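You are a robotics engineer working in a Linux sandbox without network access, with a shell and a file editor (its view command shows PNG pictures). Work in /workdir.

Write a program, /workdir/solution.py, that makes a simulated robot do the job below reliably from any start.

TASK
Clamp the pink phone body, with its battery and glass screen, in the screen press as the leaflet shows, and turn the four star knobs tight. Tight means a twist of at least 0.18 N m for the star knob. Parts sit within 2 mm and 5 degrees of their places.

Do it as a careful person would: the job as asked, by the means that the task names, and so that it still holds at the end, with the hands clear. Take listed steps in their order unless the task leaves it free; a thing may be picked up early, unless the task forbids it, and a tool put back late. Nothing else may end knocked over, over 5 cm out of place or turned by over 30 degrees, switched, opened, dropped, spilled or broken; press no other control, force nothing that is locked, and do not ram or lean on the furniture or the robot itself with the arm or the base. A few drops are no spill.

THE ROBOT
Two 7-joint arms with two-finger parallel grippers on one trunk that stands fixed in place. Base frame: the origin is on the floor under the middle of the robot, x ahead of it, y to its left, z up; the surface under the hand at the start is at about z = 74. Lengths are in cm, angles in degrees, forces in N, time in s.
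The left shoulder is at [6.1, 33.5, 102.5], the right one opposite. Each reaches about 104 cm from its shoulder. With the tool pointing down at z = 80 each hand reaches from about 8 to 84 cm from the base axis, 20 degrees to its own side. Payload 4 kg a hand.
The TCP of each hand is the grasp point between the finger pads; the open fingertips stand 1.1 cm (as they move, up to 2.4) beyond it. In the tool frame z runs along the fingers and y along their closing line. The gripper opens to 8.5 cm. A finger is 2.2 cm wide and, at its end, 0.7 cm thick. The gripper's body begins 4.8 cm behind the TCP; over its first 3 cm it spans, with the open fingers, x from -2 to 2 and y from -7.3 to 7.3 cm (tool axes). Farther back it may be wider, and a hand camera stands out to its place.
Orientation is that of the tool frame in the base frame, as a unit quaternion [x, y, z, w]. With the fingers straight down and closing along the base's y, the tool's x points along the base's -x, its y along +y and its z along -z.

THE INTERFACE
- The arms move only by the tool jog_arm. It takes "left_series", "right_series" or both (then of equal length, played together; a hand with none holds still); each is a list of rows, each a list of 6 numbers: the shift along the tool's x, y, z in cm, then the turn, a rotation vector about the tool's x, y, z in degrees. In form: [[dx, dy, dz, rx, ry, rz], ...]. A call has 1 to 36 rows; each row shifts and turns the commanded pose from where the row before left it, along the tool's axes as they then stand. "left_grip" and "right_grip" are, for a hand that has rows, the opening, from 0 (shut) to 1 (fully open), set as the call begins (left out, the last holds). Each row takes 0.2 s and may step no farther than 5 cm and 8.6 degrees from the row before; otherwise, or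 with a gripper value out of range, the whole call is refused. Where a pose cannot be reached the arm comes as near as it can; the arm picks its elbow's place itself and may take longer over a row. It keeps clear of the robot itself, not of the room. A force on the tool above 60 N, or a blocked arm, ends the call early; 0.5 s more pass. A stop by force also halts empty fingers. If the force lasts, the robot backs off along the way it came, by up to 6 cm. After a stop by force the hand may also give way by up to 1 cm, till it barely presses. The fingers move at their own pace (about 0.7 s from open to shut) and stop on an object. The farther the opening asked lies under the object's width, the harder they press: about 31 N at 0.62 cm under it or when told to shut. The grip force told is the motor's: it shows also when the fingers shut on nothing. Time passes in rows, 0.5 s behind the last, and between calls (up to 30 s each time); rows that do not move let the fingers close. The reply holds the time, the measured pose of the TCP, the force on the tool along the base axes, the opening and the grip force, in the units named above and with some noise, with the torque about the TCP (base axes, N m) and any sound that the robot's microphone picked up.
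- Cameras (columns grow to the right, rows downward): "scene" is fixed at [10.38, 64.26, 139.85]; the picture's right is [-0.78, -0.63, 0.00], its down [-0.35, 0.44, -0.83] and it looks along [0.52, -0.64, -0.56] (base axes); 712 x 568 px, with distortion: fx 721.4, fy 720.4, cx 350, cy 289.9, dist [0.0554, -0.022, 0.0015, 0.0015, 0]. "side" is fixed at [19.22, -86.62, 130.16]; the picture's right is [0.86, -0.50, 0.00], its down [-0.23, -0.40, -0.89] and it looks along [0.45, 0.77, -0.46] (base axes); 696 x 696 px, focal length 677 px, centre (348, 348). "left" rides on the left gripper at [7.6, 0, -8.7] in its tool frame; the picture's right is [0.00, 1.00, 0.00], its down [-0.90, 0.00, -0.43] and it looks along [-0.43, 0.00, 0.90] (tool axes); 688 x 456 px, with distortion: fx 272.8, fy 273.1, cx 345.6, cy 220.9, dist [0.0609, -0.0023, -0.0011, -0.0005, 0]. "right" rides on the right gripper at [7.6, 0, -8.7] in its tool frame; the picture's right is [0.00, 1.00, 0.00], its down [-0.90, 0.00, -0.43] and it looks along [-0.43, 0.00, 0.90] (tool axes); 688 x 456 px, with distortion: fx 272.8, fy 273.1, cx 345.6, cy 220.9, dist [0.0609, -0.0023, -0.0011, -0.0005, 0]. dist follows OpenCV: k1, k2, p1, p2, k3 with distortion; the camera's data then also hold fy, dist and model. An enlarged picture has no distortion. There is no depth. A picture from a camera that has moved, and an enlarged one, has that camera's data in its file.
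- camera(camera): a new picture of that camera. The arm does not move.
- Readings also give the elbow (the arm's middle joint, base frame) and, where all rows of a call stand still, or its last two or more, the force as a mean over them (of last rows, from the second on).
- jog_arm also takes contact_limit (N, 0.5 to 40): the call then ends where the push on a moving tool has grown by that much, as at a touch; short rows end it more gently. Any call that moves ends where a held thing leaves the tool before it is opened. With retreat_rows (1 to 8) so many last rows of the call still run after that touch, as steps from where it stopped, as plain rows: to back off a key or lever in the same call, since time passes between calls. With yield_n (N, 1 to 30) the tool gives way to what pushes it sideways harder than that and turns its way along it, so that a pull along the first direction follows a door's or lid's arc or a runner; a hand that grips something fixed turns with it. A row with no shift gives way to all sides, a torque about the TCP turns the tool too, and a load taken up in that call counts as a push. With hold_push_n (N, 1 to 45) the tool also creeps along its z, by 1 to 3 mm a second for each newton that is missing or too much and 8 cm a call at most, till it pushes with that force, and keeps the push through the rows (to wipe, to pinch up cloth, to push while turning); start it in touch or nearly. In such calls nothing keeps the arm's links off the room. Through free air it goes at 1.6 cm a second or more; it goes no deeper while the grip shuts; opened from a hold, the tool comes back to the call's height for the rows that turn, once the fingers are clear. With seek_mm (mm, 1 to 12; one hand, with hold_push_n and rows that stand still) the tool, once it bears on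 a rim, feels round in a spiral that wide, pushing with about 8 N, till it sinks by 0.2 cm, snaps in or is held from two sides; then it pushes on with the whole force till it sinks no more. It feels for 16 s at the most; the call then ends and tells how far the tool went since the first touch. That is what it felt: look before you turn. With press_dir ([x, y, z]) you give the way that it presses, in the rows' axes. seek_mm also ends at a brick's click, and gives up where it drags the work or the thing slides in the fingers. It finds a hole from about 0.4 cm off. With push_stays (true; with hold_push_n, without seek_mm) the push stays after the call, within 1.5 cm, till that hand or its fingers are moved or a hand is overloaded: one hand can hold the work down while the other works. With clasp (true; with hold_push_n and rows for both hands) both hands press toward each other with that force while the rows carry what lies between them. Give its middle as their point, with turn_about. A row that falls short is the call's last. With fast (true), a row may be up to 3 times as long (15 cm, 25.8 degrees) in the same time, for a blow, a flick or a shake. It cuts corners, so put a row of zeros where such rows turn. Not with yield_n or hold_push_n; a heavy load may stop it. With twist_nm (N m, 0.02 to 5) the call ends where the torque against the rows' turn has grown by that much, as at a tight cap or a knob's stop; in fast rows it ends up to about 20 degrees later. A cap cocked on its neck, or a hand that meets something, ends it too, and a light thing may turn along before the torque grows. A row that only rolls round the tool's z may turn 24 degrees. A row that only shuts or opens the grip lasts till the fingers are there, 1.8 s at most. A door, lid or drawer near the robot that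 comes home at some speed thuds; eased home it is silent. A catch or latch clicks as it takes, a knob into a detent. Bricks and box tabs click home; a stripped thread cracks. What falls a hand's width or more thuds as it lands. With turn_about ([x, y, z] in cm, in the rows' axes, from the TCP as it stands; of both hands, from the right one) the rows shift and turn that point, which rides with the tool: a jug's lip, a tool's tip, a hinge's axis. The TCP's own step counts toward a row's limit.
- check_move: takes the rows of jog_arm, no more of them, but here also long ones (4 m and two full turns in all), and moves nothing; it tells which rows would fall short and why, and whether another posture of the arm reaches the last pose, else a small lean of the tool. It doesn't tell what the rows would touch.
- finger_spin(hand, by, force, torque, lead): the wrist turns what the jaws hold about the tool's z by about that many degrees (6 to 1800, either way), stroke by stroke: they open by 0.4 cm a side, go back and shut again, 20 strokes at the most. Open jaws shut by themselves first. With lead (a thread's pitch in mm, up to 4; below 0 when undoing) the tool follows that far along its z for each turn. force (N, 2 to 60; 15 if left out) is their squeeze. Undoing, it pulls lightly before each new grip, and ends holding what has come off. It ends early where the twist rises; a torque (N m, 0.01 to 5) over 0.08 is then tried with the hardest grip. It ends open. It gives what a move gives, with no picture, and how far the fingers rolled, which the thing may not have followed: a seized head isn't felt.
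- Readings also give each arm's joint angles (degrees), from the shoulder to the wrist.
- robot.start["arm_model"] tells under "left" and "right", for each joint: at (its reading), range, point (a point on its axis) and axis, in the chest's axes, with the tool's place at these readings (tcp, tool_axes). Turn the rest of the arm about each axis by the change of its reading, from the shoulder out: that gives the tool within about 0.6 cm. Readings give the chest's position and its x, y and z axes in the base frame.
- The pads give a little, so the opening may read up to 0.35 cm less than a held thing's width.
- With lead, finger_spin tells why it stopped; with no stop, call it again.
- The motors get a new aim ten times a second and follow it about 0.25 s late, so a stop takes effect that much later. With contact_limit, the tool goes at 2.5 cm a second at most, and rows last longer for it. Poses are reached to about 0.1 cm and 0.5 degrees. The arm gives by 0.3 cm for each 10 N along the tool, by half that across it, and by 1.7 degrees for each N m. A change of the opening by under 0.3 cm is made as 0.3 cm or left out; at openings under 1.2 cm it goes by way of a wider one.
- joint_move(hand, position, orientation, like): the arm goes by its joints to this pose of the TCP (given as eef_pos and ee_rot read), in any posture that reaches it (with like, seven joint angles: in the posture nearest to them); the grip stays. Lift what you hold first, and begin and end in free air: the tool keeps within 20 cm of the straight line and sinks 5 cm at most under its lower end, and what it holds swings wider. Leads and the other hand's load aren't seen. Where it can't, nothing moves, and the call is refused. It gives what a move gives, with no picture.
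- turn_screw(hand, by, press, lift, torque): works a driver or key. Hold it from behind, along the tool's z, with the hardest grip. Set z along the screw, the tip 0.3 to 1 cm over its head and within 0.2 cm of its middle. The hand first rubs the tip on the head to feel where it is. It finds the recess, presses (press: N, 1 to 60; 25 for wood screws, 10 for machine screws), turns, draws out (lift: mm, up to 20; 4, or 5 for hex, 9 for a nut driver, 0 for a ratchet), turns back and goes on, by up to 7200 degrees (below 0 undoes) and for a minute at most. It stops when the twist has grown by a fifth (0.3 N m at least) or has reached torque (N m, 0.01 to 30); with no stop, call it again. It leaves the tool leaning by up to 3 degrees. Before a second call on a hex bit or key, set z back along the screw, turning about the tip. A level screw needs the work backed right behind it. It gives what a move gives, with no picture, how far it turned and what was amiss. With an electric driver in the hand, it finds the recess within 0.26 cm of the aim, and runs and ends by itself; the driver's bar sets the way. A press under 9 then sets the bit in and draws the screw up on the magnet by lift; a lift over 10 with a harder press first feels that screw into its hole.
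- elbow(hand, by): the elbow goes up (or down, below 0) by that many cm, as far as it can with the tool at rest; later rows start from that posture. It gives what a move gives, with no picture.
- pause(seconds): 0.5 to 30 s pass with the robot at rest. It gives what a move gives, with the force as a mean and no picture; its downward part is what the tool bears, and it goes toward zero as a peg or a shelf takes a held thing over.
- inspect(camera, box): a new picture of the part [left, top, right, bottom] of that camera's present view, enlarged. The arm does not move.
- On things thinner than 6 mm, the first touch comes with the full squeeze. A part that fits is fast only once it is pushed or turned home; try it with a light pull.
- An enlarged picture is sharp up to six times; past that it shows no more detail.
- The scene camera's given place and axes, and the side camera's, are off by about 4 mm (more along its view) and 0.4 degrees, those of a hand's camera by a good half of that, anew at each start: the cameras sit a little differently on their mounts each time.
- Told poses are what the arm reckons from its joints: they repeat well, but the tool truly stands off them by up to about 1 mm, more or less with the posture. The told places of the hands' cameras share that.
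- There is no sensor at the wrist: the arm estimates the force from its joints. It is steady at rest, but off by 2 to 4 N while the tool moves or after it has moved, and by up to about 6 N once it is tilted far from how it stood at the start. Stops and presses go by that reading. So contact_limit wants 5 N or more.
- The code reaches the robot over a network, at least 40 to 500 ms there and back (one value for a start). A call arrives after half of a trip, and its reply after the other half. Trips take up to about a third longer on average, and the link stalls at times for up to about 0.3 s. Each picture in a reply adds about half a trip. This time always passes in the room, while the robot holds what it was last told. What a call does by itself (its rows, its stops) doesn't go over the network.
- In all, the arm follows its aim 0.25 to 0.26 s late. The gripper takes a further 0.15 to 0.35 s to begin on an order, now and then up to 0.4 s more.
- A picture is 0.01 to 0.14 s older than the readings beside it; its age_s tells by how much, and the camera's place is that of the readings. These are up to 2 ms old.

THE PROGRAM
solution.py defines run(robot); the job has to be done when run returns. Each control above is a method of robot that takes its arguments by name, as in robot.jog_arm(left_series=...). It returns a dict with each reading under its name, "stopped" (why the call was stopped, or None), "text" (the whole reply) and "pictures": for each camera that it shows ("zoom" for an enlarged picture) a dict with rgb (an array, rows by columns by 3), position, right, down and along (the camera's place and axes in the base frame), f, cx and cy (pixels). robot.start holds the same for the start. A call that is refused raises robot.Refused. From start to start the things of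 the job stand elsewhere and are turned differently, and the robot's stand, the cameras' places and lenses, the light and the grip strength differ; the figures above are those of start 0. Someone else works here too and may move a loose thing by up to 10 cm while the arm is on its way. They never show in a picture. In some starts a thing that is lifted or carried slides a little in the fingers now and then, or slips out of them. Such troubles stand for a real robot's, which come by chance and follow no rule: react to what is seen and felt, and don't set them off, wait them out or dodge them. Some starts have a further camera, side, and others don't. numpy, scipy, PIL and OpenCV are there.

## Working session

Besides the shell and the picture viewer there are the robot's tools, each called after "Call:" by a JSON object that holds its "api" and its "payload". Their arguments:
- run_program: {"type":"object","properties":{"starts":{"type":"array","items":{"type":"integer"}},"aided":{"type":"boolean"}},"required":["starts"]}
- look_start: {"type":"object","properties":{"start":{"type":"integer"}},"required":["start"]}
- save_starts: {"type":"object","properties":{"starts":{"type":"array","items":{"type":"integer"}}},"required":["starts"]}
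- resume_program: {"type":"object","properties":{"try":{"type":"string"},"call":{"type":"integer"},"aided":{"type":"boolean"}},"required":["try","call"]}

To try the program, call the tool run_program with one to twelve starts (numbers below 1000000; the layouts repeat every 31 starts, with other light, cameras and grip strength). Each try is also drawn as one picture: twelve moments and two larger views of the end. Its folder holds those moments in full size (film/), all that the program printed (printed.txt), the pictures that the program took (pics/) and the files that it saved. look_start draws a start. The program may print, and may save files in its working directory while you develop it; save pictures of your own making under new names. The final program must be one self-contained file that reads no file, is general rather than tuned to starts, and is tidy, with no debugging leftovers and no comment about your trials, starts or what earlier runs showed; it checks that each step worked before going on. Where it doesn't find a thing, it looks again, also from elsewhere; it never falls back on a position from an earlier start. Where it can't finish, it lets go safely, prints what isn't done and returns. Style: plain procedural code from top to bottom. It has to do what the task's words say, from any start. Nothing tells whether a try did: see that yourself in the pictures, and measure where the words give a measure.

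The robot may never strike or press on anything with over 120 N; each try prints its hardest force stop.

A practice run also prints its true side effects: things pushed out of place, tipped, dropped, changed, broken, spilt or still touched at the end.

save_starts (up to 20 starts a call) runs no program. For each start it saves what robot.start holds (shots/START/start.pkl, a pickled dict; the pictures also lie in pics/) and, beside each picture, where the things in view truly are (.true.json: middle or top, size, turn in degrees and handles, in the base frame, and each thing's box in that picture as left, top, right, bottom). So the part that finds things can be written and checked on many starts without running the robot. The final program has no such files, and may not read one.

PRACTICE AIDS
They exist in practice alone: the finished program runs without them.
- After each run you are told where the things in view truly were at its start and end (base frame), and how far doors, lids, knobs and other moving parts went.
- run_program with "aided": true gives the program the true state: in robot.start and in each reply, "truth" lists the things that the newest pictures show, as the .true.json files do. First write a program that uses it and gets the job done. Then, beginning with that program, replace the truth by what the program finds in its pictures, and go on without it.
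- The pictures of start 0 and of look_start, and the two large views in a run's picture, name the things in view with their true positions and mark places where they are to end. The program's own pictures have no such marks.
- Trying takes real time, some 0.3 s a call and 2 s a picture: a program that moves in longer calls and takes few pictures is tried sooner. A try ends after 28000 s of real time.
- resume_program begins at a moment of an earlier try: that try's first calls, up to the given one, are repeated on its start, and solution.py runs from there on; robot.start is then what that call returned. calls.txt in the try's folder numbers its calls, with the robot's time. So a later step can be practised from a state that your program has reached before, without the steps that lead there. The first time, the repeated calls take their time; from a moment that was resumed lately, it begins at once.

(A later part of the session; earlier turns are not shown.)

Call:
{"api": "run_program", "payload": {"starts": [71,83,84,85,86,87,88,93,94,95,96,97]}}

```text
start 71: the program ran to its end; ended at 1859 s after 1197 calls; force stops 0; side effects: none; picture: runs/035_start71/film.png
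truly, at the start (base frame, cm): corner guide middle [48.1, 19.2, 75.2], turned -133.0 degrees; corner guide middle [56.9, -4.0, 75.2], turned 83.0 degrees; corner guide middle [44.4, -5.2, 75.2], turned -137.0 degrees; corner guide middle [72.8, 5.1, 75.2], turned 152.0 degrees; pink phone body middle [49.8, 40.6, 75.3], turned 17.0 degrees; slim battery middle [52.4, 31.9, 75.2], turned 17.0 degrees; glass screen middle [69.9, 37.5, 75.1], turned -21.0 degrees; foam pad middle [66.7, 29.1, 75.3], turned -21.0 degrees; pressure plate middle [54.0, -16.0, 74.5], turned 18.0 degrees; cross bar middle [42.0, 4.8, 74.5], turned 45.0 degrees; cross bar middle [66.8, -8.2, 74.5], turned 86.0 degrees; star knob middle [57.5, -25.7, 75.0], turned 117.0 degrees; star knob middle [66.2, -29.6, 75.0], turned 170.0 degrees; star knob middle [67.7, -21.5, 75.0], turned -105.0 degrees; star knob middle [75.4, -21.1, 75.0], turned -89.0 degrees; parts rest middle [51.1, 36.3, 74.5], turned -73.0 degrees
truly, at the end (base frame, cm): corner guide middle [57.9, 4.0, 76.6], turned -180.0 degrees; corner guide middle [57.9, 15.9, 76.6], turned 90.0 degrees; corner guide middle [63.2, 4.0, 76.6], turned -90.0 degrees; corner guide middle [63.2, 15.9, 76.6], turned 0.0 degrees; pink phone body middle [60.6, 9.9, 75.9], turned -90.0 degrees; slim battery middle [60.6, 11.0, 76.1], turned -90.0 degrees; glass screen middle [60.6, 9.9, 76.4], turned -90.0 degrees; foam pad middle [60.5, 9.9, 76.9], turned -90.0 degrees; pressure plate middle [60.6, 10.0, 77.7], turned 90.0 degrees; cross bar middle [60.5, 13.6, 78.7], turned 90.0 degrees; cross bar middle [60.5, 6.3, 78.7], turned 90.0 degrees; star knob middle [65.3, 6.4, 80.2], turned -9.0 degrees; star knob middle [65.3, 13.6, 80.2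], turned 0.0 degrees; star knob middle [55.7, 13.6, 80.2], turned -177.0 degrees; star knob middle [55.7, 6.4, 80.2], turned 179.0 degrees; purple cell middle [52.4, -44.5, 77.6], turned -90.0 degrees
Done: the phone is clamped and the four star knobs are tight.
[229 336s] AGAIN glass; [736 1299s] ROUND [33. 42. 32. 35.] [0.16 0.17 0.13 0.11]; [828 1406s] ROUND [10.  5. 13.  7.] [0.19 0.2  0.22 0.16]; [920 1516s] ROUND [3. 1. 2. 1.] [0.24 0.17 0.23 0.22]; [1012 1629s] ROUND [1. 1. 1. 0.] [0.23 0.18 0.24 0.17]; [1104 1744s] ROUND [1. 1. 1. 1.] [0.2  0.24 0.25 0.18]; [1196 1856s] ROUND [1. 1. 1. 1.] [0.21 0.19 0.24 0.24]; [1197 1859s] END cpu 84 real 3467

start 83: the program ran to its end; ended at 1762 s after 993 calls; force stops 0; side effects: none; picture: runs/035_start83/film.png
truly, at the start (base frame, cm): corner guide middle [48.2, 15.2, 75.2], turned 68.0 degrees; corner guide middle [46.3, -29.2, 75.2], turned 69.0 degrees; corner guide middle [54.4, 11.5, 75.2], turned 12.0 degrees; corner guide middle [54.8, -18.2, 75.2], turned 156.0 degrees; pink phone body middle [55.0, 32.7, 75.3], turned -22.0 degrees; slim battery middle [51.7, 24.3, 75.2], turned -22.0 degrees; glass screen middle [75.2, 34.0, 75.1], turned -20.0 degrees; foam pad middle [72.1, 25.6, 75.3], turned -20.0 degrees; pressure plate middle [41.9, 4.5, 74.5], turned 156.0 degrees; cross bar middle [84.1, -28.3, 74.5], turned 178.0 degrees; cross bar middle [66.1, -16.7, 74.5], turned 160.0 degrees; star knob middle [79.6, -20.6, 75.0], turned 0.0 degrees; star knob middle [59.4, -23.9, 75.0], turned 78.0 degrees; star knob middle [76.7, -11.0, 75.0], turned 141.0 degrees; star knob middle [73.9, -29.1, 75.0], turned 143.0 degrees; parts rest middle [53.3, 28.5, 74.5], turned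 -112.0 degrees
truly, at the end (base frame, cm): corner guide middle [62.8, 11.0, 76.6], turned 90.0 degrees; corner guide middle [68.1, -1.0, 76.6], turned -90.0 degrees; corner guide middle [68.1, 11.0, 76.6], turned 0.0 degrees; corner guide middle [62.8, -1.0, 76.6], turned -180.0 degrees; pink phone body middle [65.5, 4.9, 75.9], turned -90.0 degrees; slim battery middle [65.5, 6.1, 76.1], turned -90.0 degrees; glass screen middle [65.4, 5.0, 76.4], turned -90.0 degrees; foam pad middle [65.4, 5.0, 76.9], turned -91.0 degrees; pressure plate middle [65.5, 5.0, 77.7], turned 90.0 degrees; cross bar middle [65.4, 8.6, 78.7], turned -90.0 degrees; cross bar middle [65.5, 1.4, 78.7], turned 89.0 degrees; star knob middle [70.3, 8.6, 80.2], turned -127.0 degrees; star knob middle [60.7, 1.4, 80.2], turned -13.0 degrees; star knob middle [60.7, 8.6, 80.2], turned 52.0 degrees; star knob middle [70.3, 1.4, 80.2], turned 24.0 degrees; purple cell middle [57.4, -45.5, 77.6], turned -90.0 degrees
Done: the phone is clamped and the four star knobs are tight.
[209 312s] SLIPPED battery [65.63  6.11 78.81]; [232 347s] AGAIN glass; [391 592s] AGAIN knob; [808 1517s] ROUND [38. 39. 45. 38.] [0.18 0.17 0.07 0.18]; [900 1635s] ROUND [14. 12. 17. 13.] [0.33 0.26 0.32 0.28]; [992 1758s] ROUND [4. 3. 1. 4.] [0.26 0.27 0.28 0.33]; [993 1762s] END cpu 99 real 3091

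start 84: the program ran to its end; ended at 1661 s after 878 calls; force stops 0; side effects: none; picture: runs/035_start84/film.png
truly, at the start (base frame, cm): corner guide middle [79.6, 19.5, 75.2], turned 131.0 degrees; corner guide middle [83.5, -8.3, 75.2], turned 77.0 degrees; corner guide middle [46.3, 22.4, 75.2], turned -128.0 degrees; corner guide middle [37.8, -2.4, 75.2], turned 60.0 degrees; pink phone body middle [51.7, 39.7, 75.3], turned 14.0 degrees; slim battery middle [53.9, 31.0, 75.2], turned 14.0 degrees; glass screen middle [71.3, 41.3, 75.1], turned 19.0 degrees; foam pad middle [74.3, 32.8, 75.3], turned 19.0 degrees; pressure plate middle [49.4, -20.8, 74.5], turned -57.0 degrees; cross bar middle [49.6, 5.4, 74.5], turned -138.0 degrees; cross bar middle [65.9, -7.2, 74.5], turned -171.0 degrees; star knob middle [68.2, -16.4, 75.0], turned 100.0 degrees; star knob middle [57.3, -3.9, 75.0], turned -76.0 degrees; star knob middle [58.7, -11.5, 75.0], turned 105.0 degrees; star knob middle [73.7, -5.4, 75.0], turned 113.0 degrees; purple cell middle [57.4, -43.5, 77.6], turned -90.0 degrees
truly, at the end (base frame, cm): corner guide middle [68.2, 9.0, 76.6], turned -90.0 degrees; corner guide middle [68.2, 20.9, 76.6], turned 0.0 degrees; corner guide middle [62.8, 9.0, 76.6], turned 180.0 degrees; corner guide middle [62.9, 20.9, 76.6], turned 90.0 degrees; pink phone body middle [65.6, 14.9, 75.9], turned -90.0 degrees; slim battery middle [65.6, 16.1, 76.1], turned -90.0 degrees; glass screen middle [65.6, 15.0, 76.4], turned -90.0 degrees; foam pad middle [65.5, 15.0, 76.9], turned -90.0 degrees; pressure plate middle [65.6, 15.0, 77.7], turned -90.0 degrees; cross bar middle [65.6, 18.6, 78.7], turned -90.0 degrees;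 cross bar middle [65.5, 11.4, 78.7], turned -90.0 degrees; star knob middle [60.7, 11.4, 80.2], turned -44.0 degrees; star knob middle [70.3, 18.6, 80.2], turned 136.0 degrees; star knob middle [70.3, 11.4, 80.2], turned -40.0 degrees; star knob middle [60.7, 18.6, 80.2], turned -42.0 degrees; purple cell middle [57.4, -43.5, 77.6], turned -90.0 degrees
Done: the phone is clamped and the four star knobs are tight.
[701 1423s] ROUND [45. 45. 45. 45.] [-0.03  0.02  0.06  0.02]; [789 1541s] ROUND [45. 45. 45. 45.] [0.04 0.02 0.05 0.06]; [877 1657s] ROUND [10.  1.  1.  1.] [0.26 0.35 0.37 0.38]; [878 1661s] END cpu 59 real 2839

start 85: the program ran to its end; ended at 1392 s after 815 calls; force stops 0; side effects: none; picture: runs/035_start85/film.png
truly, at the start (base frame, cm): corner guide middle [47.5, 15.3, 75.2], turned -23.0 degrees; corner guide middle [50.3, 3.0, 75.2], turned 77.0 degrees; corner guide middle [44.6, 9.4, 75.2], turned -63.0 degrees; corner guide middle [49.3, -16.4, 75.2], turned 71.0 degrees; pink phone body middle [44.6, 37.5, 75.3], turned -9.0 degrees; slim battery middle [43.2, 28.6, 75.2], turned -9.0 degrees; glass screen middle [68.7, 46.9, 75.1], turned -20.0 degrees; foam pad middle [65.6, 38.4, 75.3], turned -20.0 degrees; pressure plate middle [44.9, -4.1, 74.5], turned 175.0 degrees; cross bar middle [58.9, -9.2, 74.5], turned 57.0 degrees; cross bar middle [79.0, -13.0, 74.5], turned 78.0 degrees; star knob middle [43.1, -17.7, 75.0], turned 108.0 degrees; star knob middle [68.5, -8.5, 75.0], turned -179.0 degrees; star knob middle [74.3, 26.0, 75.0], turned -36.0 degrees; star knob middle [67.7, 0.8, 75.0], turned -115.0 degrees; purple cell middle [52.4, -31.5, 77.6], turned -90.0 degrees
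truly, at the end (base frame, cm): corner guide middle [63.2, 20.9, 76.6], turned 0.0 degrees; corner guide middle [58.0, 20.9, 76.6], turned 90.0 degrees; corner guide middle [63.2, 9.0, 76.6], turned -90.0 degrees; corner guide middle [58.0, 9.0, 76.6], turned 180.0 degrees; pink phone body middle [60.6, 14.9, 75.9], turned -90.0 degrees; slim battery middle [60.7, 16.1, 76.1], turned -90.0 degrees; glass screen middle [60.6, 14.9, 76.4], turned -90.0 degrees; foam pad middle [60.6, 14.9, 76.9], turned -90.0 degrees; pressure plate middle [60.6, 15.0, 77.7], turned 90.0 degrees; cross bar middle [60.6, 18.6, 78.7], turned 90.0 degrees; cross bar middle [60.6, 11.4, 78.7], turned 90.0 degrees; star knob middle [55.8, 11.4, 80.2], turned -14.0 degrees; star knob middle [55.8, 18.6, 80.2], turned 44.0 degrees; star knob middle [65.4, 11.4, 80.2], turned 108.0 degrees; star knob middle [65.4, 18.6, 80.2], turned 112.0 degrees; purple cell middle [52.4, -43.5, 77.6], turned -90.0 degrees
Done: the phone is clamped and the four star knobs are tight.
[200 294s] SLIPPED battery [43.19 28.57 80.92]; [202 297s] UNSEATED battery; [726 1289s] ROUND [45. 45. 45. 45.] [0.1  0.03 0.08 0.06]; [814 1389s] ROUND [14. 18. 16. 18.] [0.36 0.52 0.41 0.37]; [815 1392s] END cpu 70 real 2442

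start 86: the program ran to its end; ended at 1372 s after 905 calls; force stops 0; side effects: none; picture: runs/035_start86/film.png
truly, at the start (base frame, cm): corner guide middle [46.6, 2.2, 75.2], turned 1.0 degrees; corner guide middle [48.6, 9.8, 75.2], turned 153.0 degrees; corner guide middle [67.4, -24.5, 75.2], turned -44.0 degrees; corner guide middle [58.1, -33.4, 75.2], turned -167.0 degrees; pink phone body middle [53.2, 26.8, 75.3], turned -10.0 degrees; slim battery middle [51.7, 17.9, 75.2], turned -10.0 degrees; glass screen middle [67.9, 25.3, 75.1], turned -10.0 degrees; foam pad middle [66.5, 16.5, 75.3], turned -10.0 degrees; pressure plate middle [46.2, -28.4, 74.5], turned 9.0 degrees; cross bar middle [40.0, 0.2, 74.5], turned 28.0 degrees; cross bar middle [71.6, -32.6, 74.5], turned 87.0 degrees; star knob middle [73.1, -17.8, 75.0], turned -58.0 degrees; star knob middle [71.7, -10.7, 75.0], turned 93.0 degrees; star knob middle [73.9, 8.8, 75.0], turned -178.0 degrees; star knob middle [38.2, -9.3, 75.0], turned -95.0 degrees; purple cell middle [52.4, -46.5, 77.6], turned -90.0 degrees
truly, at the end (base frame, cm): corner guide middle [63.2, 5.9, 76.6], turned 0.0 degrees; corner guide middle [57.9, -6.0, 76.6], turned -180.0 degrees; corner guide middle [63.2, -6.0, 76.6], turned -90.0 degrees; corner guide middle [57.8, 5.9, 76.6], turned 91.0 degrees; pink phone body middle [60.6, -0.1, 75.9], turned -90.0 degrees; slim battery middle [60.6, 1.0, 76.1], turned -90.0 degrees; glass screen middle [60.6, -0.1, 76.4], turned -90.0 degrees; foam pad middle [60.6, 0.0, 76.9], turned -90.0 degrees; pressure plate middle [60.6, 0.0, 77.7], turned 90.0 degrees; cross bar middle [60.5, 3.5, 78.7], turned 90.0 degrees; cross bar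 middle [60.6, -3.6, 78.7], turned 90.0 degrees; star knob middle [65.3, -3.6, 80.2], turned 160.0 degrees; star knob middle [55.7, -3.6, 80.2], turned -15.0 degrees; star knob middle [55.7, 3.6, 80.2], turned 43.0 degrees; star knob middle [65.3, 3.6, 80.2], turned 167.0 degrees; purple cell middle [52.4, -46.5, 77.6], turned -90.0 degrees
Done: the phone is clamped and the four star knobs are tight.
[91 118s] AGAIN guide; [720 1172s] ROUND [37. 40. 36. 36.] [0.13 0.18 0.14 0.12]; [812 1272s] ROUND [15.  9. 17. 16.] [0.28 0.34 0.34 0.34]; [904 1368s] ROUND [2. 3. 1. 3.] [0.28 0.31 0.35 0.32]; [905 1372s] END cpu 76 real 2622

start 87: the program ran to its end; ended at 1521 s after 1032 calls; force stops 0; side effects: none; picture: runs/035_start87/film.png
truly, at the start (base frame, cm): corner guide middle [73.6, -7.1, 75.2], turned -67.0 degrees; corner guide middle [75.6, -33.7, 75.2], turned 140.0 degrees; corner guide middle [72.8, -13.0, 75.2], turned -75.0 degrees; corner guide middle [49.6, -31.9, 75.2], turned 41.0 degrees; pink phone body middle [42.9, 19.0, 75.3], turned -28.0 degrees; slim battery middle [38.7, 11.1, 75.2], turned -28.0 degrees; glass screen middle [67.2, 22.1, 75.1], turned -18.0 degrees; foam pad middle [64.3, 13.6, 75.3], turned -18.0 degrees; pressure plate middle [66.8, -25.2, 74.5], turned -89.0 degrees; cross bar middle [89.3, -36.3, 74.5], turned 29.0 degrees; cross bar middle [56.6, -32.4, 74.5], turned 160.0 degrees; star knob middle [67.7, -44.2, 75.0], turned 34.0 degrees; star knob middle [46.1, -40.2, 75.0], turned 43.0 degrees; star knob middle [55.9, -20.4, 75.0], turned -90.0 degrees; star knob middle [41.1, -15.1, 75.0], turned 17.0 degrees; parts rest middle [40.8, 15.1, 74.5], turned -118.0 degrees
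truly, at the end (base frame, cm): corner guide middle [57.8, 1.0, 76.6], turned 90.0 degrees; corner guide middle [57.8, -11.0, 76.6], turned 180.0 degrees; corner guide middle [63.1, -11.0, 76.6], turned -90.0 degrees; corner guide middle [63.2, 1.0, 76.6], turned 0.0 degrees; pink phone body middle [60.5, -4.9, 75.9], turned -90.0 degrees; slim battery middle [60.6, -3.7, 76.1], turned -90.0 degrees; glass screen middle [60.5, -5.1, 76.4], turned -90.0 degrees; foam pad middle [60.5, -4.9, 76.9], turned -90.0 degrees; pressure plate middle [60.5, -4.9, 77.7], turned -90.0 degrees; cross bar middle [60.5, -1.4, 78.7], turned -90.0 degrees; cross bar middle [60.5, -8.6, 78.7], turned 90.0 degrees; star knob middle [65.3, -1.4, 80.2], turned -151.0 degrees; star knob middle [65.3, -8.6, 80.2], turned -121.0 degrees; star knob middle [55.7, -8.6, 80.2], turned 123.0 degrees; star knob middle [55.7, -1.4, 80.2], turned -118.0 degrees; purple cell middle [52.4, -51.5, 77.6], turned -90.0 degrees
Done: the phone is clamped and the four star knobs are tight.
[117 159s] AGAIN guide; [739 1223s] ROUND [45. 45. 45. 45.] [0.01 0.09 0.07 0.02]; [831 1315s] ROUND [45. 45. 45. 45.] [ 0.05  0.02  0.07 -0.  ]; [939 1424s] ROUND [36.  1.  1.  1.] [0.34 0.36 0.39 0.43]; [1031 1516s] ROUND [0. 1. 1. 1.] [0.35 0.47 0.36 0.32]; [1032 1520s] END cpu 83 real 2765

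start 88: the program ran to its end; ended at 1299 s after 893 calls; force stops 0; side effects: none; picture: runs/035_start88/film.png
truly, at the start (base frame, cm): corner guide middle [46.9, 2.2, 75.2], turned -7.0 degrees; corner guide middle [54.5, -2.6, 75.2], turned 28.0 degrees; corner guide middle [45.9, 17.6, 75.2], turned 167.0 degrees; corner guide middle [46.3, -6.6, 75.2], turned -38.0 degrees; pink phone body middle [58.2, 39.0, 75.3], turned 5.0 degrees; slim battery middle [59.1, 30.0, 75.2], turned 5.0 degrees; glass screen middle [73.3, 39.0, 75.1], turned -8.0 degrees; foam pad middle [72.2, 30.1, 75.3], turned -8.0 degrees; pressure plate middle [63.4, -18.2, 74.5], turned 94.0 degrees; cross bar middle [75.0, 0.5, 74.5], turned -179.0 degrees; cross bar middle [75.1, -23.4, 74.5], turned -95.0 degrees; star knob middle [54.1, 9.7, 75.0], turned 79.0 degrees; star knob middle [69.7, -6.9, 75.0], turned -104.0 degrees; star knob middle [57.2, -29.4, 75.0], turned -144.0 degrees; star knob middle [85.7, -18.9, 75.0], turned -146.0 degrees; purple cell middle [57.4, -36.5, 77.6], turned -90.0 degrees
truly, at the end (base frame, cm): corner guide middle [68.2, 4.1, 76.6], turned -90.0 degrees; corner guide middle [62.9, 16.0, 76.6], turned 90.0 degrees; corner guide middle [62.8, 4.1, 76.6], turned 180.0 degrees; corner guide middle [68.2, 16.0, 76.6], turned -1.0 degrees; pink phone body middle [65.5, 10.0, 75.9], turned -90.0 degrees; slim battery middle [65.6, 11.2, 76.1], turned -90.0 degrees; glass screen middle [65.5, 10.0, 76.4], turned -90.0 degrees; foam pad middle [65.5, 9.9, 76.9], turned -90.0 degrees; pressure plate middle [65.5, 10.0, 77.7], turned 90.0 degrees; cross bar middle [65.5, 13.7, 78.7], turned 90.0 degrees; cross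 bar middle [65.6, 6.4, 78.7], turned -90.0 degrees; star knob middle [70.3, 6.4, 80.2], turned -71.0 degrees; star knob middle [60.7, 13.6, 80.2], turned 107.0 degrees; star knob middle [60.7, 6.4, 80.2], turned 108.0 degrees; star knob middle [70.3, 13.6, 80.2], turned 114.0 degrees; purple cell middle [57.4, -44.5, 77.6], turned -90.0 degrees
Done: the phone is clamped and the four star knobs are tight.
[716 1136s] ROUND [35. 38. 36. 36.] [0.15 0.18 0.17 0.14]; [804 1216s] ROUND [16. 14. 19. 21.] [0.31 0.21 0.28 0.26]; [892 1296s] ROUND [4. 5. 3. 3.] [0.27 0.27 0.31 0.24]; [893 1299s] END cpu 64 real 2372

start 93: the program ran to its end; ended at 1724 s after 996 calls; force stops 0; side effects: none; picture: runs/035_start93/film.png
truly, at the start (base frame, cm): corner guide middle [84.9, -25.9, 75.2], turned -129.0 degrees; corner guide middle [75.4, 3.4, 75.2], turned 148.0 degrees; corner guide middle [72.1, -11.4, 75.2], turned 104.0 degrees; corner guide middle [49.2, -25.5, 75.2], turned 4.0 degrees; pink phone body middle [42.9, 14.2, 75.3], turned 25.0 degrees; slim battery middle [46.6, 6.0, 75.2], turned 25.0 degrees; glass screen middle [65.5, 28.4, 75.1], turned -8.0 degrees; foam pad middle [64.3, 19.5, 75.3], turned -8.0 degrees; pressure plate middle [57.4, -20.0, 74.5], turned -81.0 degrees; cross bar middle [69.1, -26.4, 74.5], turned -89.0 degrees; cross bar middle [85.5, -37.1, 74.5], turned -4.0 degrees; star knob middle [71.9, 10.3, 75.0], turned 109.0 degrees; star knob middle [56.1, -35.0, 75.0], turned 80.0 degrees; star knob middle [44.8, -16.8, 75.0], turned 60.0 degrees; star knob middle [71.6, -20.3, 75.0], turned 20.0 degrees; parts rest middle [44.7, 10.1, 74.5], turned -65.0 degrees
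truly, at the end (base frame, cm): corner guide middle [63.2, -6.0, 76.6], turned -90.0 degrees; corner guide middle [57.9, -6.0, 76.6], turned 180.0 degrees; corner guide middle [57.9, 5.9, 76.6], turned 90.0 degrees; corner guide middle [63.2, 6.0, 76.6], turned 0.0 degrees; pink phone body middle [60.6, -0.1, 75.9], turned -90.0 degrees; slim battery middle [60.6, 1.1, 76.1], turned -90.0 degrees; glass screen middle [60.5, -0.1, 76.4], turned -90.0 degrees; foam pad middle [60.5, 0.0, 76.9], turned -90.0 degrees; pressure plate middle [60.6, 0.0, 77.7], turned -90.0 degrees; cross bar middle [60.6, -3.6, 78.7], turned -91.0 degrees; cross bar middle [60.6, 3.6, 78.7], turned -90.0 degrees; star knob middle [55.7, 3.6, 80.2], turned -81.0 degrees; star knob middle [55.7, -3.6, 80.2], turned -18.0 degrees; star knob middle [65.3, 3.6, 80.2], turned -79.0 degrees; star knob middle [65.3, -3.6, 80.2], turned -85.0 degrees; purple cell middle [52.4, -46.5, 77.6], turned -90.0 degrees
Done: the phone is clamped and the four star knobs are tight.
[108 172s] RETRY guide [0. 0.]; [158 246s] MISSED guide; [159 248s] AGAIN guide; [206 332s] SLIPPED body [42.91 14.17 79.01]; [208 336s] UNSEATED body; [231 380s] SLIPPED body [52.61  6.32 82.97]; [233 384s] UNSEATED body; [255 425s] ASIDE body [44.51 -6.01 73.95] 0 0.0; [818 1513s] ROUND [41. 44. 38. 38.] [0.14 0.22 0.14 0.11]; [906 1615s] ROUND [16. 12. 20. 19.] [0.35 0.27 0.41 0.37]; [995 1720s] ROUND [2. 4. 3. 3.] [0.27 0.33 0.29 0.31]; [996 1724s] END cpu 104 real 2867

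start 94: the program ran to its end; ended at 1809 s after 967 calls; force stops 0; side effects: none; picture: runs/035_start94/film.png
truly, at the start (base frame, cm): corner guide middle [53.7, -10.8, 75.2], turned 179.0 degrees; corner guide middle [45.3, -12.1, 75.2], turned -110.0 degrees; corner guide middle [55.6, -16.6, 75.2], turned -104.0 degrees; corner guide middle [70.1, -28.5, 75.2], turned -87.0 degrees; pink phone body middle [50.8, 22.3, 75.3], turned 1.0 degrees; slim battery middle [51.0, 13.3, 75.2], turned 1.0 degrees; glass screen middle [71.1, 23.0, 75.1], turned 19.0 degrees; foam pad middle [74.1, 14.5, 75.3], turned 19.0 degrees; pressure plate middle [46.4, -39.2, 74.5], turned 137.0 degrees; cross bar middle [75.5, -20.4, 74.5], turned -100.0 degrees; cross bar middle [60.2, -24.6, 74.5], turned 44.0 degrees; star knob middle [68.0, -39.8, 75.0], turned 141.0 degrees; star knob middle [51.9, -0.2, 75.0], turned -50.0 degrees; star knob middle [83.2, -26.3, 75.0], turned -123.0 degrees; star knob middle [93.6, -32.6, 75.0], turned -26.0 degrees; parts rest middle [50.9, 17.8, 74.5], turned -89.0 degrees
truly, at the end (base frame, cm): corner guide middle [62.9, -11.0, 76.6], turned 180.0 degrees; corner guide middle [62.9, 1.0, 76.6], turned 90.0 degrees; corner guide middle [68.2, 1.0, 76.6], turned 0.0 degrees; corner guide middle [68.2, -11.0, 76.6], turned -90.0 degrees; pink phone body middle [65.6, -5.1, 75.9], turned -90.0 degrees; slim battery middle [65.6, -3.9, 76.1], turned -90.0 degrees; glass screen middle [65.5, -5.1, 76.4], turned -90.0 degrees; foam pad middle [65.5, -5.0, 76.9], turned -90.0 degrees; pressure plate middle [65.5, -4.9, 77.7], turned -90.0 degrees; cross bar middle [65.6, -8.5, 78.7], turned -90.0 degrees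; cross bar middle [65.5, -1.3, 78.7], turned 90.0 degrees; star knob middle [60.7, -8.6, 80.2], turned 37.0 degrees; star knob middle [70.3, -8.6, 80.2], turned 153.0 degrees; star knob middle [60.7, -1.4, 80.2], turned 96.0 degrees; star knob middle [70.3, -1.4, 80.2], turned -152.0 degrees; yellow lead middle [45.8, 44.0, 74.2]
Done: the phone is clamped and the four star knobs are tight.
[107 172s] RETRY guide [0. 0.]; [117 183s] RETRY guide [0. 0.]; [162 260s] AGAIN guide; [782 1535s] ROUND [45. 37. 38. 41.] [0.07 0.16 0.19 0.2 ]; [874 1671s] ROUND [23. 15. 18. 14.] [0.31 0.34 0.29 0.3 ]; [966 1804s] ROUND [4. 4. 2. 2.] [0.33 0.28 0.35 0.35]; [967 1809s] END cpu 75 real 3239

start 95: the program ran to its end; ended at 2149 s after 1108 calls; force stops 0; side effects: none; picture: runs/035_start95/film.png
truly, at the start (base frame, cm): corner guide middle [45.1, 15.2, 75.2], turned -165.0 degrees; corner guide middle [53.7, 16.9, 75.2], turned -45.0 degrees; corner guide middle [75.6, 18.4, 75.2], turned 59.0 degrees; corner guide middle [51.0, -9.8, 75.2], turned -170.0 degrees; pink phone body middle [51.1, 37.1, 75.3], turned 36.0 degrees; slim battery middle [56.4, 29.8, 75.2], turned 36.0 degrees; glass screen middle [69.1, 35.1, 75.1], turned -1.0 degrees; foam pad middle [69.0, 26.1, 75.3], turned -1.0 degrees; pressure plate middle [57.6, -23.0, 74.5], turned 52.0 degrees; cross bar middle [61.9, -6.2, 74.5], turned -92.0 degrees; cross bar middle [94.3, -19.0, 74.5], turned 49.0 degrees; star knob middle [44.9, -4.0, 75.0], turned -175.0 degrees; star knob middle [77.4, -1.0, 75.0], turned 52.0 degrees; star knob middle [67.6, -20.6, 75.0], turned -123.0 degrees; star knob middle [83.6, -32.4, 75.0], turned -151.0 degrees; parts rest middle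 [53.8, 33.5, 74.5], turned -54.0 degrees
truly, at the end (base frame, cm): corner guide middle [68.1, 4.1, 76.6], turned -90.0 degrees; corner guide middle [68.2, 16.1, 76.6], turned 0.0 degrees; corner guide middle [62.8, 16.1, 76.6], turned 90.0 degrees; corner guide middle [62.8, 4.1, 76.6], turned 178.0 degrees; pink phone body middle [65.5, 10.1, 75.9], turned -90.0 degrees; slim battery middle [65.6, 11.3, 76.1], turned -90.0 degrees; glass screen middle [65.5, 10.0, 76.4], turned -90.0 degrees; foam pad middle [65.5, 10.1, 76.9], turned -90.0 degrees; pressure plate middle [65.5, 10.0, 77.7], turned 90.0 degrees; cross bar middle [65.5, 13.7, 78.7], turned -91.0 degrees; cross bar middle [65.4, 6.5, 78.7], turned 89.0 degrees; star knob middle [60.7, 6.5, 80.2], turned 52.0 degrees; star knob middle [60.7, 13.7, 80.2], turned -65.0 degrees; star knob middle [70.3, 6.5, 80.2], turned 112.0 degrees; star knob middle [70.3, 13.7, 80.2], turned 118.0 degrees; purple cell middle [57.4, -44.5, 77.6], turned -90.0 degrees
Done: the phone is clamped and the four star knobs are tight.
[119 211s] AGAIN guide; [249 444s] AGAIN glass; [374 675s] MISSED bar; [375 677s] AGAIN bar; [831 1741s] ROUND [36. 37. 37. 36.] [0.21 0.15 0.14 0.17]; [923 1878s] ROUND [14.  9. 14. 14.] [0.27 0.22 0.29 0.2 ]; [1015 2012s] ROUND [3. 3. 3. 4.] [0.27 0.19 0.37 0.28]; [1107 2145s] ROUND [1. 2. 1. 1.] [0.25 0.23 0.22 0.22]; [1108 2149s] END cpu 110 real 3573

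start 96: the program ran to its end; ended at 1571 s after 843 calls; force stops 0; side effects: none; picture: runs/035_start96/film.png
truly, at the start (base frame, cm): corner guide middle [53.0, -3.2, 75.2], turned -74.0 degrees; corner guide middle [78.0, -31.5, 75.2], turned -11.0 degrees; corner guide middle [78.8, -9.2, 75.2], turned -153.0 degrees; corner guide middle [66.7, -14.0, 75.2], turned 49.0 degrees; pink phone body middle [59.0, 28.1, 75.3], turned 13.0 degrees; slim battery middle [61.1, 19.4, 75.2], turned 13.0 degrees; glass screen middle [75.0, 24.8, 75.1], turned 0.0 degrees; foam pad middle [75.0, 15.8, 75.3], turned 0.0 degrees; pressure plate middle [45.3, -32.4, 74.5], turned 166.0 degrees; cross bar middle [53.7, -18.9, 74.5], turned 14.0 degrees; cross bar middle [71.4, -25.1, 74.5], turned -88.0 degrees; star knob middle [70.5, -33.9, 75.0], turned 72.0 degrees; star knob middle [57.4, -31.9, 75.0], turned -146.0 degrees; star knob middle [74.6, -18.5, 75.0], turned 12.0 degrees; star knob middle [87.6, -26.8, 75.0], turned 139.0 degrees; parts rest middle [60.0, 23.7, 74.5], turned -77.0 degrees
truly, at the end (base frame, cm): corner guide middle [68.2, -6.0, 76.6], turned -90.0 degrees; corner guide middle [62.8, -6.0, 76.6], turned 180.0 degrees; corner guide middle [68.2, 5.9, 76.6], turned 0.0 degrees; corner guide middle [62.8, 5.9, 76.6], turned 89.0 degrees; pink phone body middle [65.5, -0.1, 75.9], turned -90.0 degrees; slim battery middle [65.6, 1.0, 76.1], turned -90.0 degrees; glass screen middle [65.4, -0.1, 76.4], turned -90.0 degrees; foam pad middle [65.5, -0.1, 76.9], turned -90.0 degrees; pressure plate middle [65.5, 0.0, 77.7], turned -90.0 degrees; cross bar middle [65.5, 3.5, 78.7], turned 90.0 degrees; cross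 bar middle [65.5, -3.6, 78.7], turned -91.0 degrees; star knob middle [70.3, -3.6, 80.2], turned -30.0 degrees; star knob middle [60.7, -3.6, 80.2], turned 94.0 degrees; star knob middle [60.7, 3.6, 80.2], turned -79.0 degrees; star knob middle [70.3, 3.6, 80.2], turned -23.0 degrees; yellow lead middle [45.8, 49.0, 74.2]
Done: the phone is clamped and the four star knobs are tight.
[751 1446s] ROUND [43. 42. 44. 44.] [0.2  0.17 0.17 0.15]; [842 1566s] ROUND [25. 21. 19. 17.] [0.39 0.4  0.49 0.46]; [843 1571s] END cpu 64 real 2643

start 97: the program ran to its end; ended at 1512 s after 982 calls; force stops 0; side effects: none; picture: runs/035_start97/film.png
truly, at the start (base frame, cm): corner guide middle [47.8, 8.3, 75.2], turned 40.0 degrees; corner guide middle [91.8, -26.4, 75.2], turned -134.0 degrees; corner guide middle [52.1, -12.6, 75.2], turned -29.0 degrees; corner guide middle [61.9, -10.5, 75.2], turned 67.0 degrees; pink phone body middle [51.6, 33.0, 75.3], turned 13.0 degrees; slim battery middle [53.6, 24.2, 75.2], turned 13.0 degrees; glass screen middle [68.1, 37.6, 75.1], turned 11.0 degrees; foam pad middle [69.9, 28.8, 75.3], turned 11.0 degrees; pressure plate middle [52.6, -19.9, 74.5], turned 172.0 degrees; cross bar middle [47.0, -1.5, 74.5], turned 118.0 degrees; cross bar middle [78.3, 10.9, 74.5], turned -25.0 degrees; star knob middle [78.3, 0.9, 75.0], turned 94.0 degrees; star knob middle [73.1, -13.1, 75.0], turned 23.0 degrees; star knob middle [70.1, -22.8, 75.0], turned 114.0 degrees; star knob middle [79.9, -5.8, 75.0], turned -131.0 degrees; parts rest middle [52.6, 28.6, 74.5], turned -77.0 degrees
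truly, at the end (base frame, cm): corner guide middle [68.2, -1.0, 76.6], turned -90.0 degrees; corner guide middle [62.9, -0.9, 76.6], turned 180.0 degrees; corner guide middle [68.2, 11.0, 76.6], turned 0.0 degrees; corner guide middle [62.9, 11.0, 76.6], turned 89.0 degrees; pink phone body middle [65.6, 5.0, 75.9], turned -90.0 degrees; slim battery middle [65.6, 6.1, 76.1], turned -90.0 degrees; glass screen middle [65.6, 5.0, 76.4], turned -90.0 degrees; foam pad middle [65.6, 5.1, 76.9], turned -90.0 degrees; pressure plate middle [65.5, 5.1, 77.7], turned -90.0 degrees; cross bar middle [65.5, 1.4, 78.7], turned 89.0 degrees; cross bar middle [65.5, 8.6, 78.7], turned -90.0 degrees; star knob middle [70.3, 8.6, 80.2], turned -84.0 degrees; star knob middle [60.7, 8.6, 80.2], turned -89.0 degrees; star knob middle [60.7, 1.4, 80.2], turned -35.0 degrees; star knob middle [70.3, 1.4, 80.2], turned -2.0 degrees; purple cell middle [57.4, -45.5, 77.6], turned -90.0 degrees
Done: the phone is clamped and the four star knobs are tight.
[781 1310s] ROUND [44. 45. 44. 44.] [0.19 0.22 0.09 0.21]; [873 1401s] ROUND [21. 25. 43. 22.] [0.53 0.43 0.26 0.46]; [981 1508s] ROUND [ 6.  5. 28.  9.] [0.49 0.44 0.46 0.56]; [982 1512s] END cpu 70 real 2805
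```

```bash
cd /workdir; cat runs/035*/log.txt | grep '<' | sed 's/^\[[^]]*\] *//; s/[0-9.-]\+/N/g' | cut -c1-170 | sort | uniq -c | sort -rn | head -20; for r in runs/0[23]*; do if [ -f $r/log.txt ]; then n=$(grep -c "ROUND \[4[45]. 4[45]. 4[45]. 4[45].\]" $r/log.txt); [ $n -ge 2 ] && echo $r $n; fi; done; for s in 84 87 86; do echo == $s; grep -E "PLACED|tamped|ound|click" runs/035_start$s/log.txt | grep -v ROUND| sed 's/  */ /g' | cut -c1-120; done
```

```text
     86 <jog_arm> stopped in row N (left hand): the force on the tool changed by as much as was asked; the commanded pose now lies on the row's line, as far along as the tool got
     27 <jog_arm> stopped in row N (right hand): the force on the tool changed by as much as was asked; the commanded pose now lies on the row's line, as far along as the tool go
     10 <jog_arm> stopped in row N (left hand): the held thing left the tool; the commanded pose is now the measured one
runs/035_start84 2
runs/035_start87 2
== 84
[86 156s] PLACED guide [-0.01 -0.02 -0. 0.04 0.13 -0.74] 0.89 0.87 1.0
[112 203s] PLACED guide [-0.04 0.01 -0.01 0.16 0.05 0.26] 0.94 0.93 1.0
[138 253s] PLACED guide [-0.02 -0.04 0. 0.24 0.3 -0.36] 0.91 0.87 1.0
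[163 297s] PLACED guide [ 0.07 0.02 0.05 -0.41 -0.76 -0.5 ] 0.96 0.94 1.0
[188 340s] PLACED body [ 0.05 0.02 0.02 0.52 -0.03 -0.11] 0.8 0.6 0.95
[210 378s] PLACED battery [ 0.05 -0.04 0.29 -0.16 -0.13 -0.07] 0.91 0.91 0.65
[214 388s] tamped 15 0.14
[218 396s] tamped 15 0.05
[222 404s] tamped 15 -0.03
[226 408s] PLACED battery [ 0.02 0.02 -0.08 0.08 0.06 0.4 ] 0.91 0.91 0.59
[251 449s] PLACED glass [ 0.03 0.08 -0.04 0.16 0.06 0.22] 0.89 0.73 0.77
[275 488s] PLACED foam [-0.08 0.01 0. 0.23 -0.86 -0.15] 0.92 0.84 1.0
[301 530s] PLACED plate [ 0.03 0.02 -0.06 -0.41 -0.07 0.01] 0.88 0.87 1.0
[327 570s] PLACED bar [-0.08 0. 0.05 -0.23 0.75 -0.01] 0.94 0.71 1.0
[353 612s] PLACED bar [-0.09 0.06 0.03 -0.1 0.81 0.05] 0.91 0.59 1.0
[379 666s] PLACED knob [ 0.05 -0.01 0.53 -0.03 -0.46 53.97] 0.85 0.67 1.0
[409 727s] PLACED knob [ 0.07 0.01 0.47 0.69 0.03 -8.08] 0.95 0.93 1.0
[436 786s] PLACED knob [ 0.02 -0.06 0.53 -0.43 -0.32 53.5 ] 0.85 0.67 1.0
[461 838s] PLACED knob [ 0.06 -0.01 0.55 0.41 -0.47 13.61] 0.82 0.62 1.0
== 87
[90 122s] PLACED guide [-0.02 0.01 -0.02 -0.17 0.1 -0.48] 0.85 0.63 1.0
[115 154s] PLACED guide [-0.05 -0.01 -0. 0.14 0.35 0.59] 0.93 0.93 1.0
[154 213s] PLACED guide [-0.01 0.01 -0. -0.4 0.21 -0.88] 0.86 0.82 1.0
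[179 247s] PLACED guide [ 0.02 -0.02 -0.02 -0.27 0.32 -0.21] 0.92 0.89 1.0
[205 282s] PLACED body [-0.05 0.03 0.02 0.47 0.08 0.11] 0.81 0.56 0.85
[227 309s] PLACED battery [ 0.01 -0.07 0.28 -0.37 -0.2 0.02] 0.92 0.92 0.61
[232 319s] tamped 15 0.01
[237 326s] tamped 15 -0.03
[242 334s] tamped 15 -0.02
[246 337s] PLACED battery [ 0.04 0.05 -0.05 0.27 0.32 0.12] 0.91 0.92 0.55
[271 368s] PLACED glass [-0.03 -0.08 -0.03 0.12 -0.08 -0.03] 0.86 0.65 0.8
[296 398s] PLACED foam [ 0.11 -0.08 -0.04 -0.31 0.58 0.12] 0.88 0.78 1.0
[323 434s] PLACED plate [-0.04 -0.03 -0.1 -0.14 -0.25 -0.27] 0.89 0.88 1.0
[349 466s] PLACED bar [ 0.07 -0.01 0.04 0.27 -0.81 -0.06] 0.91 0.63 1.0
[391 530s] PLACED bar [ 0.03 0.03 0.03 0.31 -0.45 -0.07] 0.93 0.57 1.0
[417 576s] PLACED knob [ 0.04 -0.04 0.56 -0.14 -0.43 53.39] 0.94 0.93 1.0
[443 621s] PLACED knob [ 0.03 -0.01 0.48 0.47 -0.51 53.39] 0.95 0.94 1.0
[470 669s] PLACED knob [-0. 0.05 0.45 -0.3 -0.03 -6.07] 0.89 0.78 1.0
[497 717s] PLACED knob [ 0.03 -0.04 0.5 0.12 -0.64 -5.31] 0.95 0.93 1.0
== 86
[89 114s] PLACED guide [-0.05 0.04 -0.01 0.21 0.01 0.92] 0.93 0.93 1.0
[128 171s] PLACED guide [ 0.02 -0.03 -0.03 -0.48 0.6 0.11] 0.87 0.82 1.0
[154 204s] PLACED guide [ 0.01 0.04 -0.07 -0.28 0.18 -0.19] 0.86 0.66 1.0
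[179 235s] PLACED guide [ 0. 0.03 -0.03 -0.16 -0.36 0.94] 0.85 0.83 1.0
[205 268s] PLACED body [ 0.04 -0.02 0. 0.23 0.03 0.01] 0.82 0.53 0.79
[227 295s] PLACED battery [ 0.05 0.05 0.24 -0.14 -0.33 0.36] 0.88 0.89 0.51
[231 303s] tamped 15 0.12
[235 310s] tamped 15 0.01
[239 316s] tamped 15 -0.08
[243 319s] PLACED battery [ 0.02 0.04 -0.09 0.08 0.18 0.13] 0.88 0.89 0.52
[268 348s] PLACED glass [-0.02 -0.07 -0.01 0.18 0.02 -0.06] 0.85 0.61 0.79
[292 377s] PLACED foam [-0.04 -0.07 -0.01 -0.29 -0.53 -0.12] 0.94 0.91 0.99
[318 411s] PLACED plate [ 0.05 -0.05 -0.06 -0.25 0.32 -0.11] 0.93 0.93 1.0
[343 441s] PLACED bar [-0.06 -0.02 0.02 -0.34 0.67 0.08] 0.93 0.6 1.0
[370 475s] PLACED bar [-0.06 0. 0.04 0.12 0.18 0.1 ] 0.94 0.58 1.0
[396 518s] PLACED knob [ 0.01 -0.05 0.51 -0.5 -0.26 -5.48] 0.88 0.77 1.0
[423 564s] PLACED knob [ 0.04 0.02 0.46 0.33 -0.38 53.02] 0.95 0.94 1.0
[449 608s] PLACED knob [ 0.04 0.02 0.46 0.43 -0.48 53.23] 0.93 0.91 1.0
[476 655s] PLACED knob [-0.01 -0.01 0.44 -0.13 -0.33 -6.18] 0.91 0.87 1.0
```

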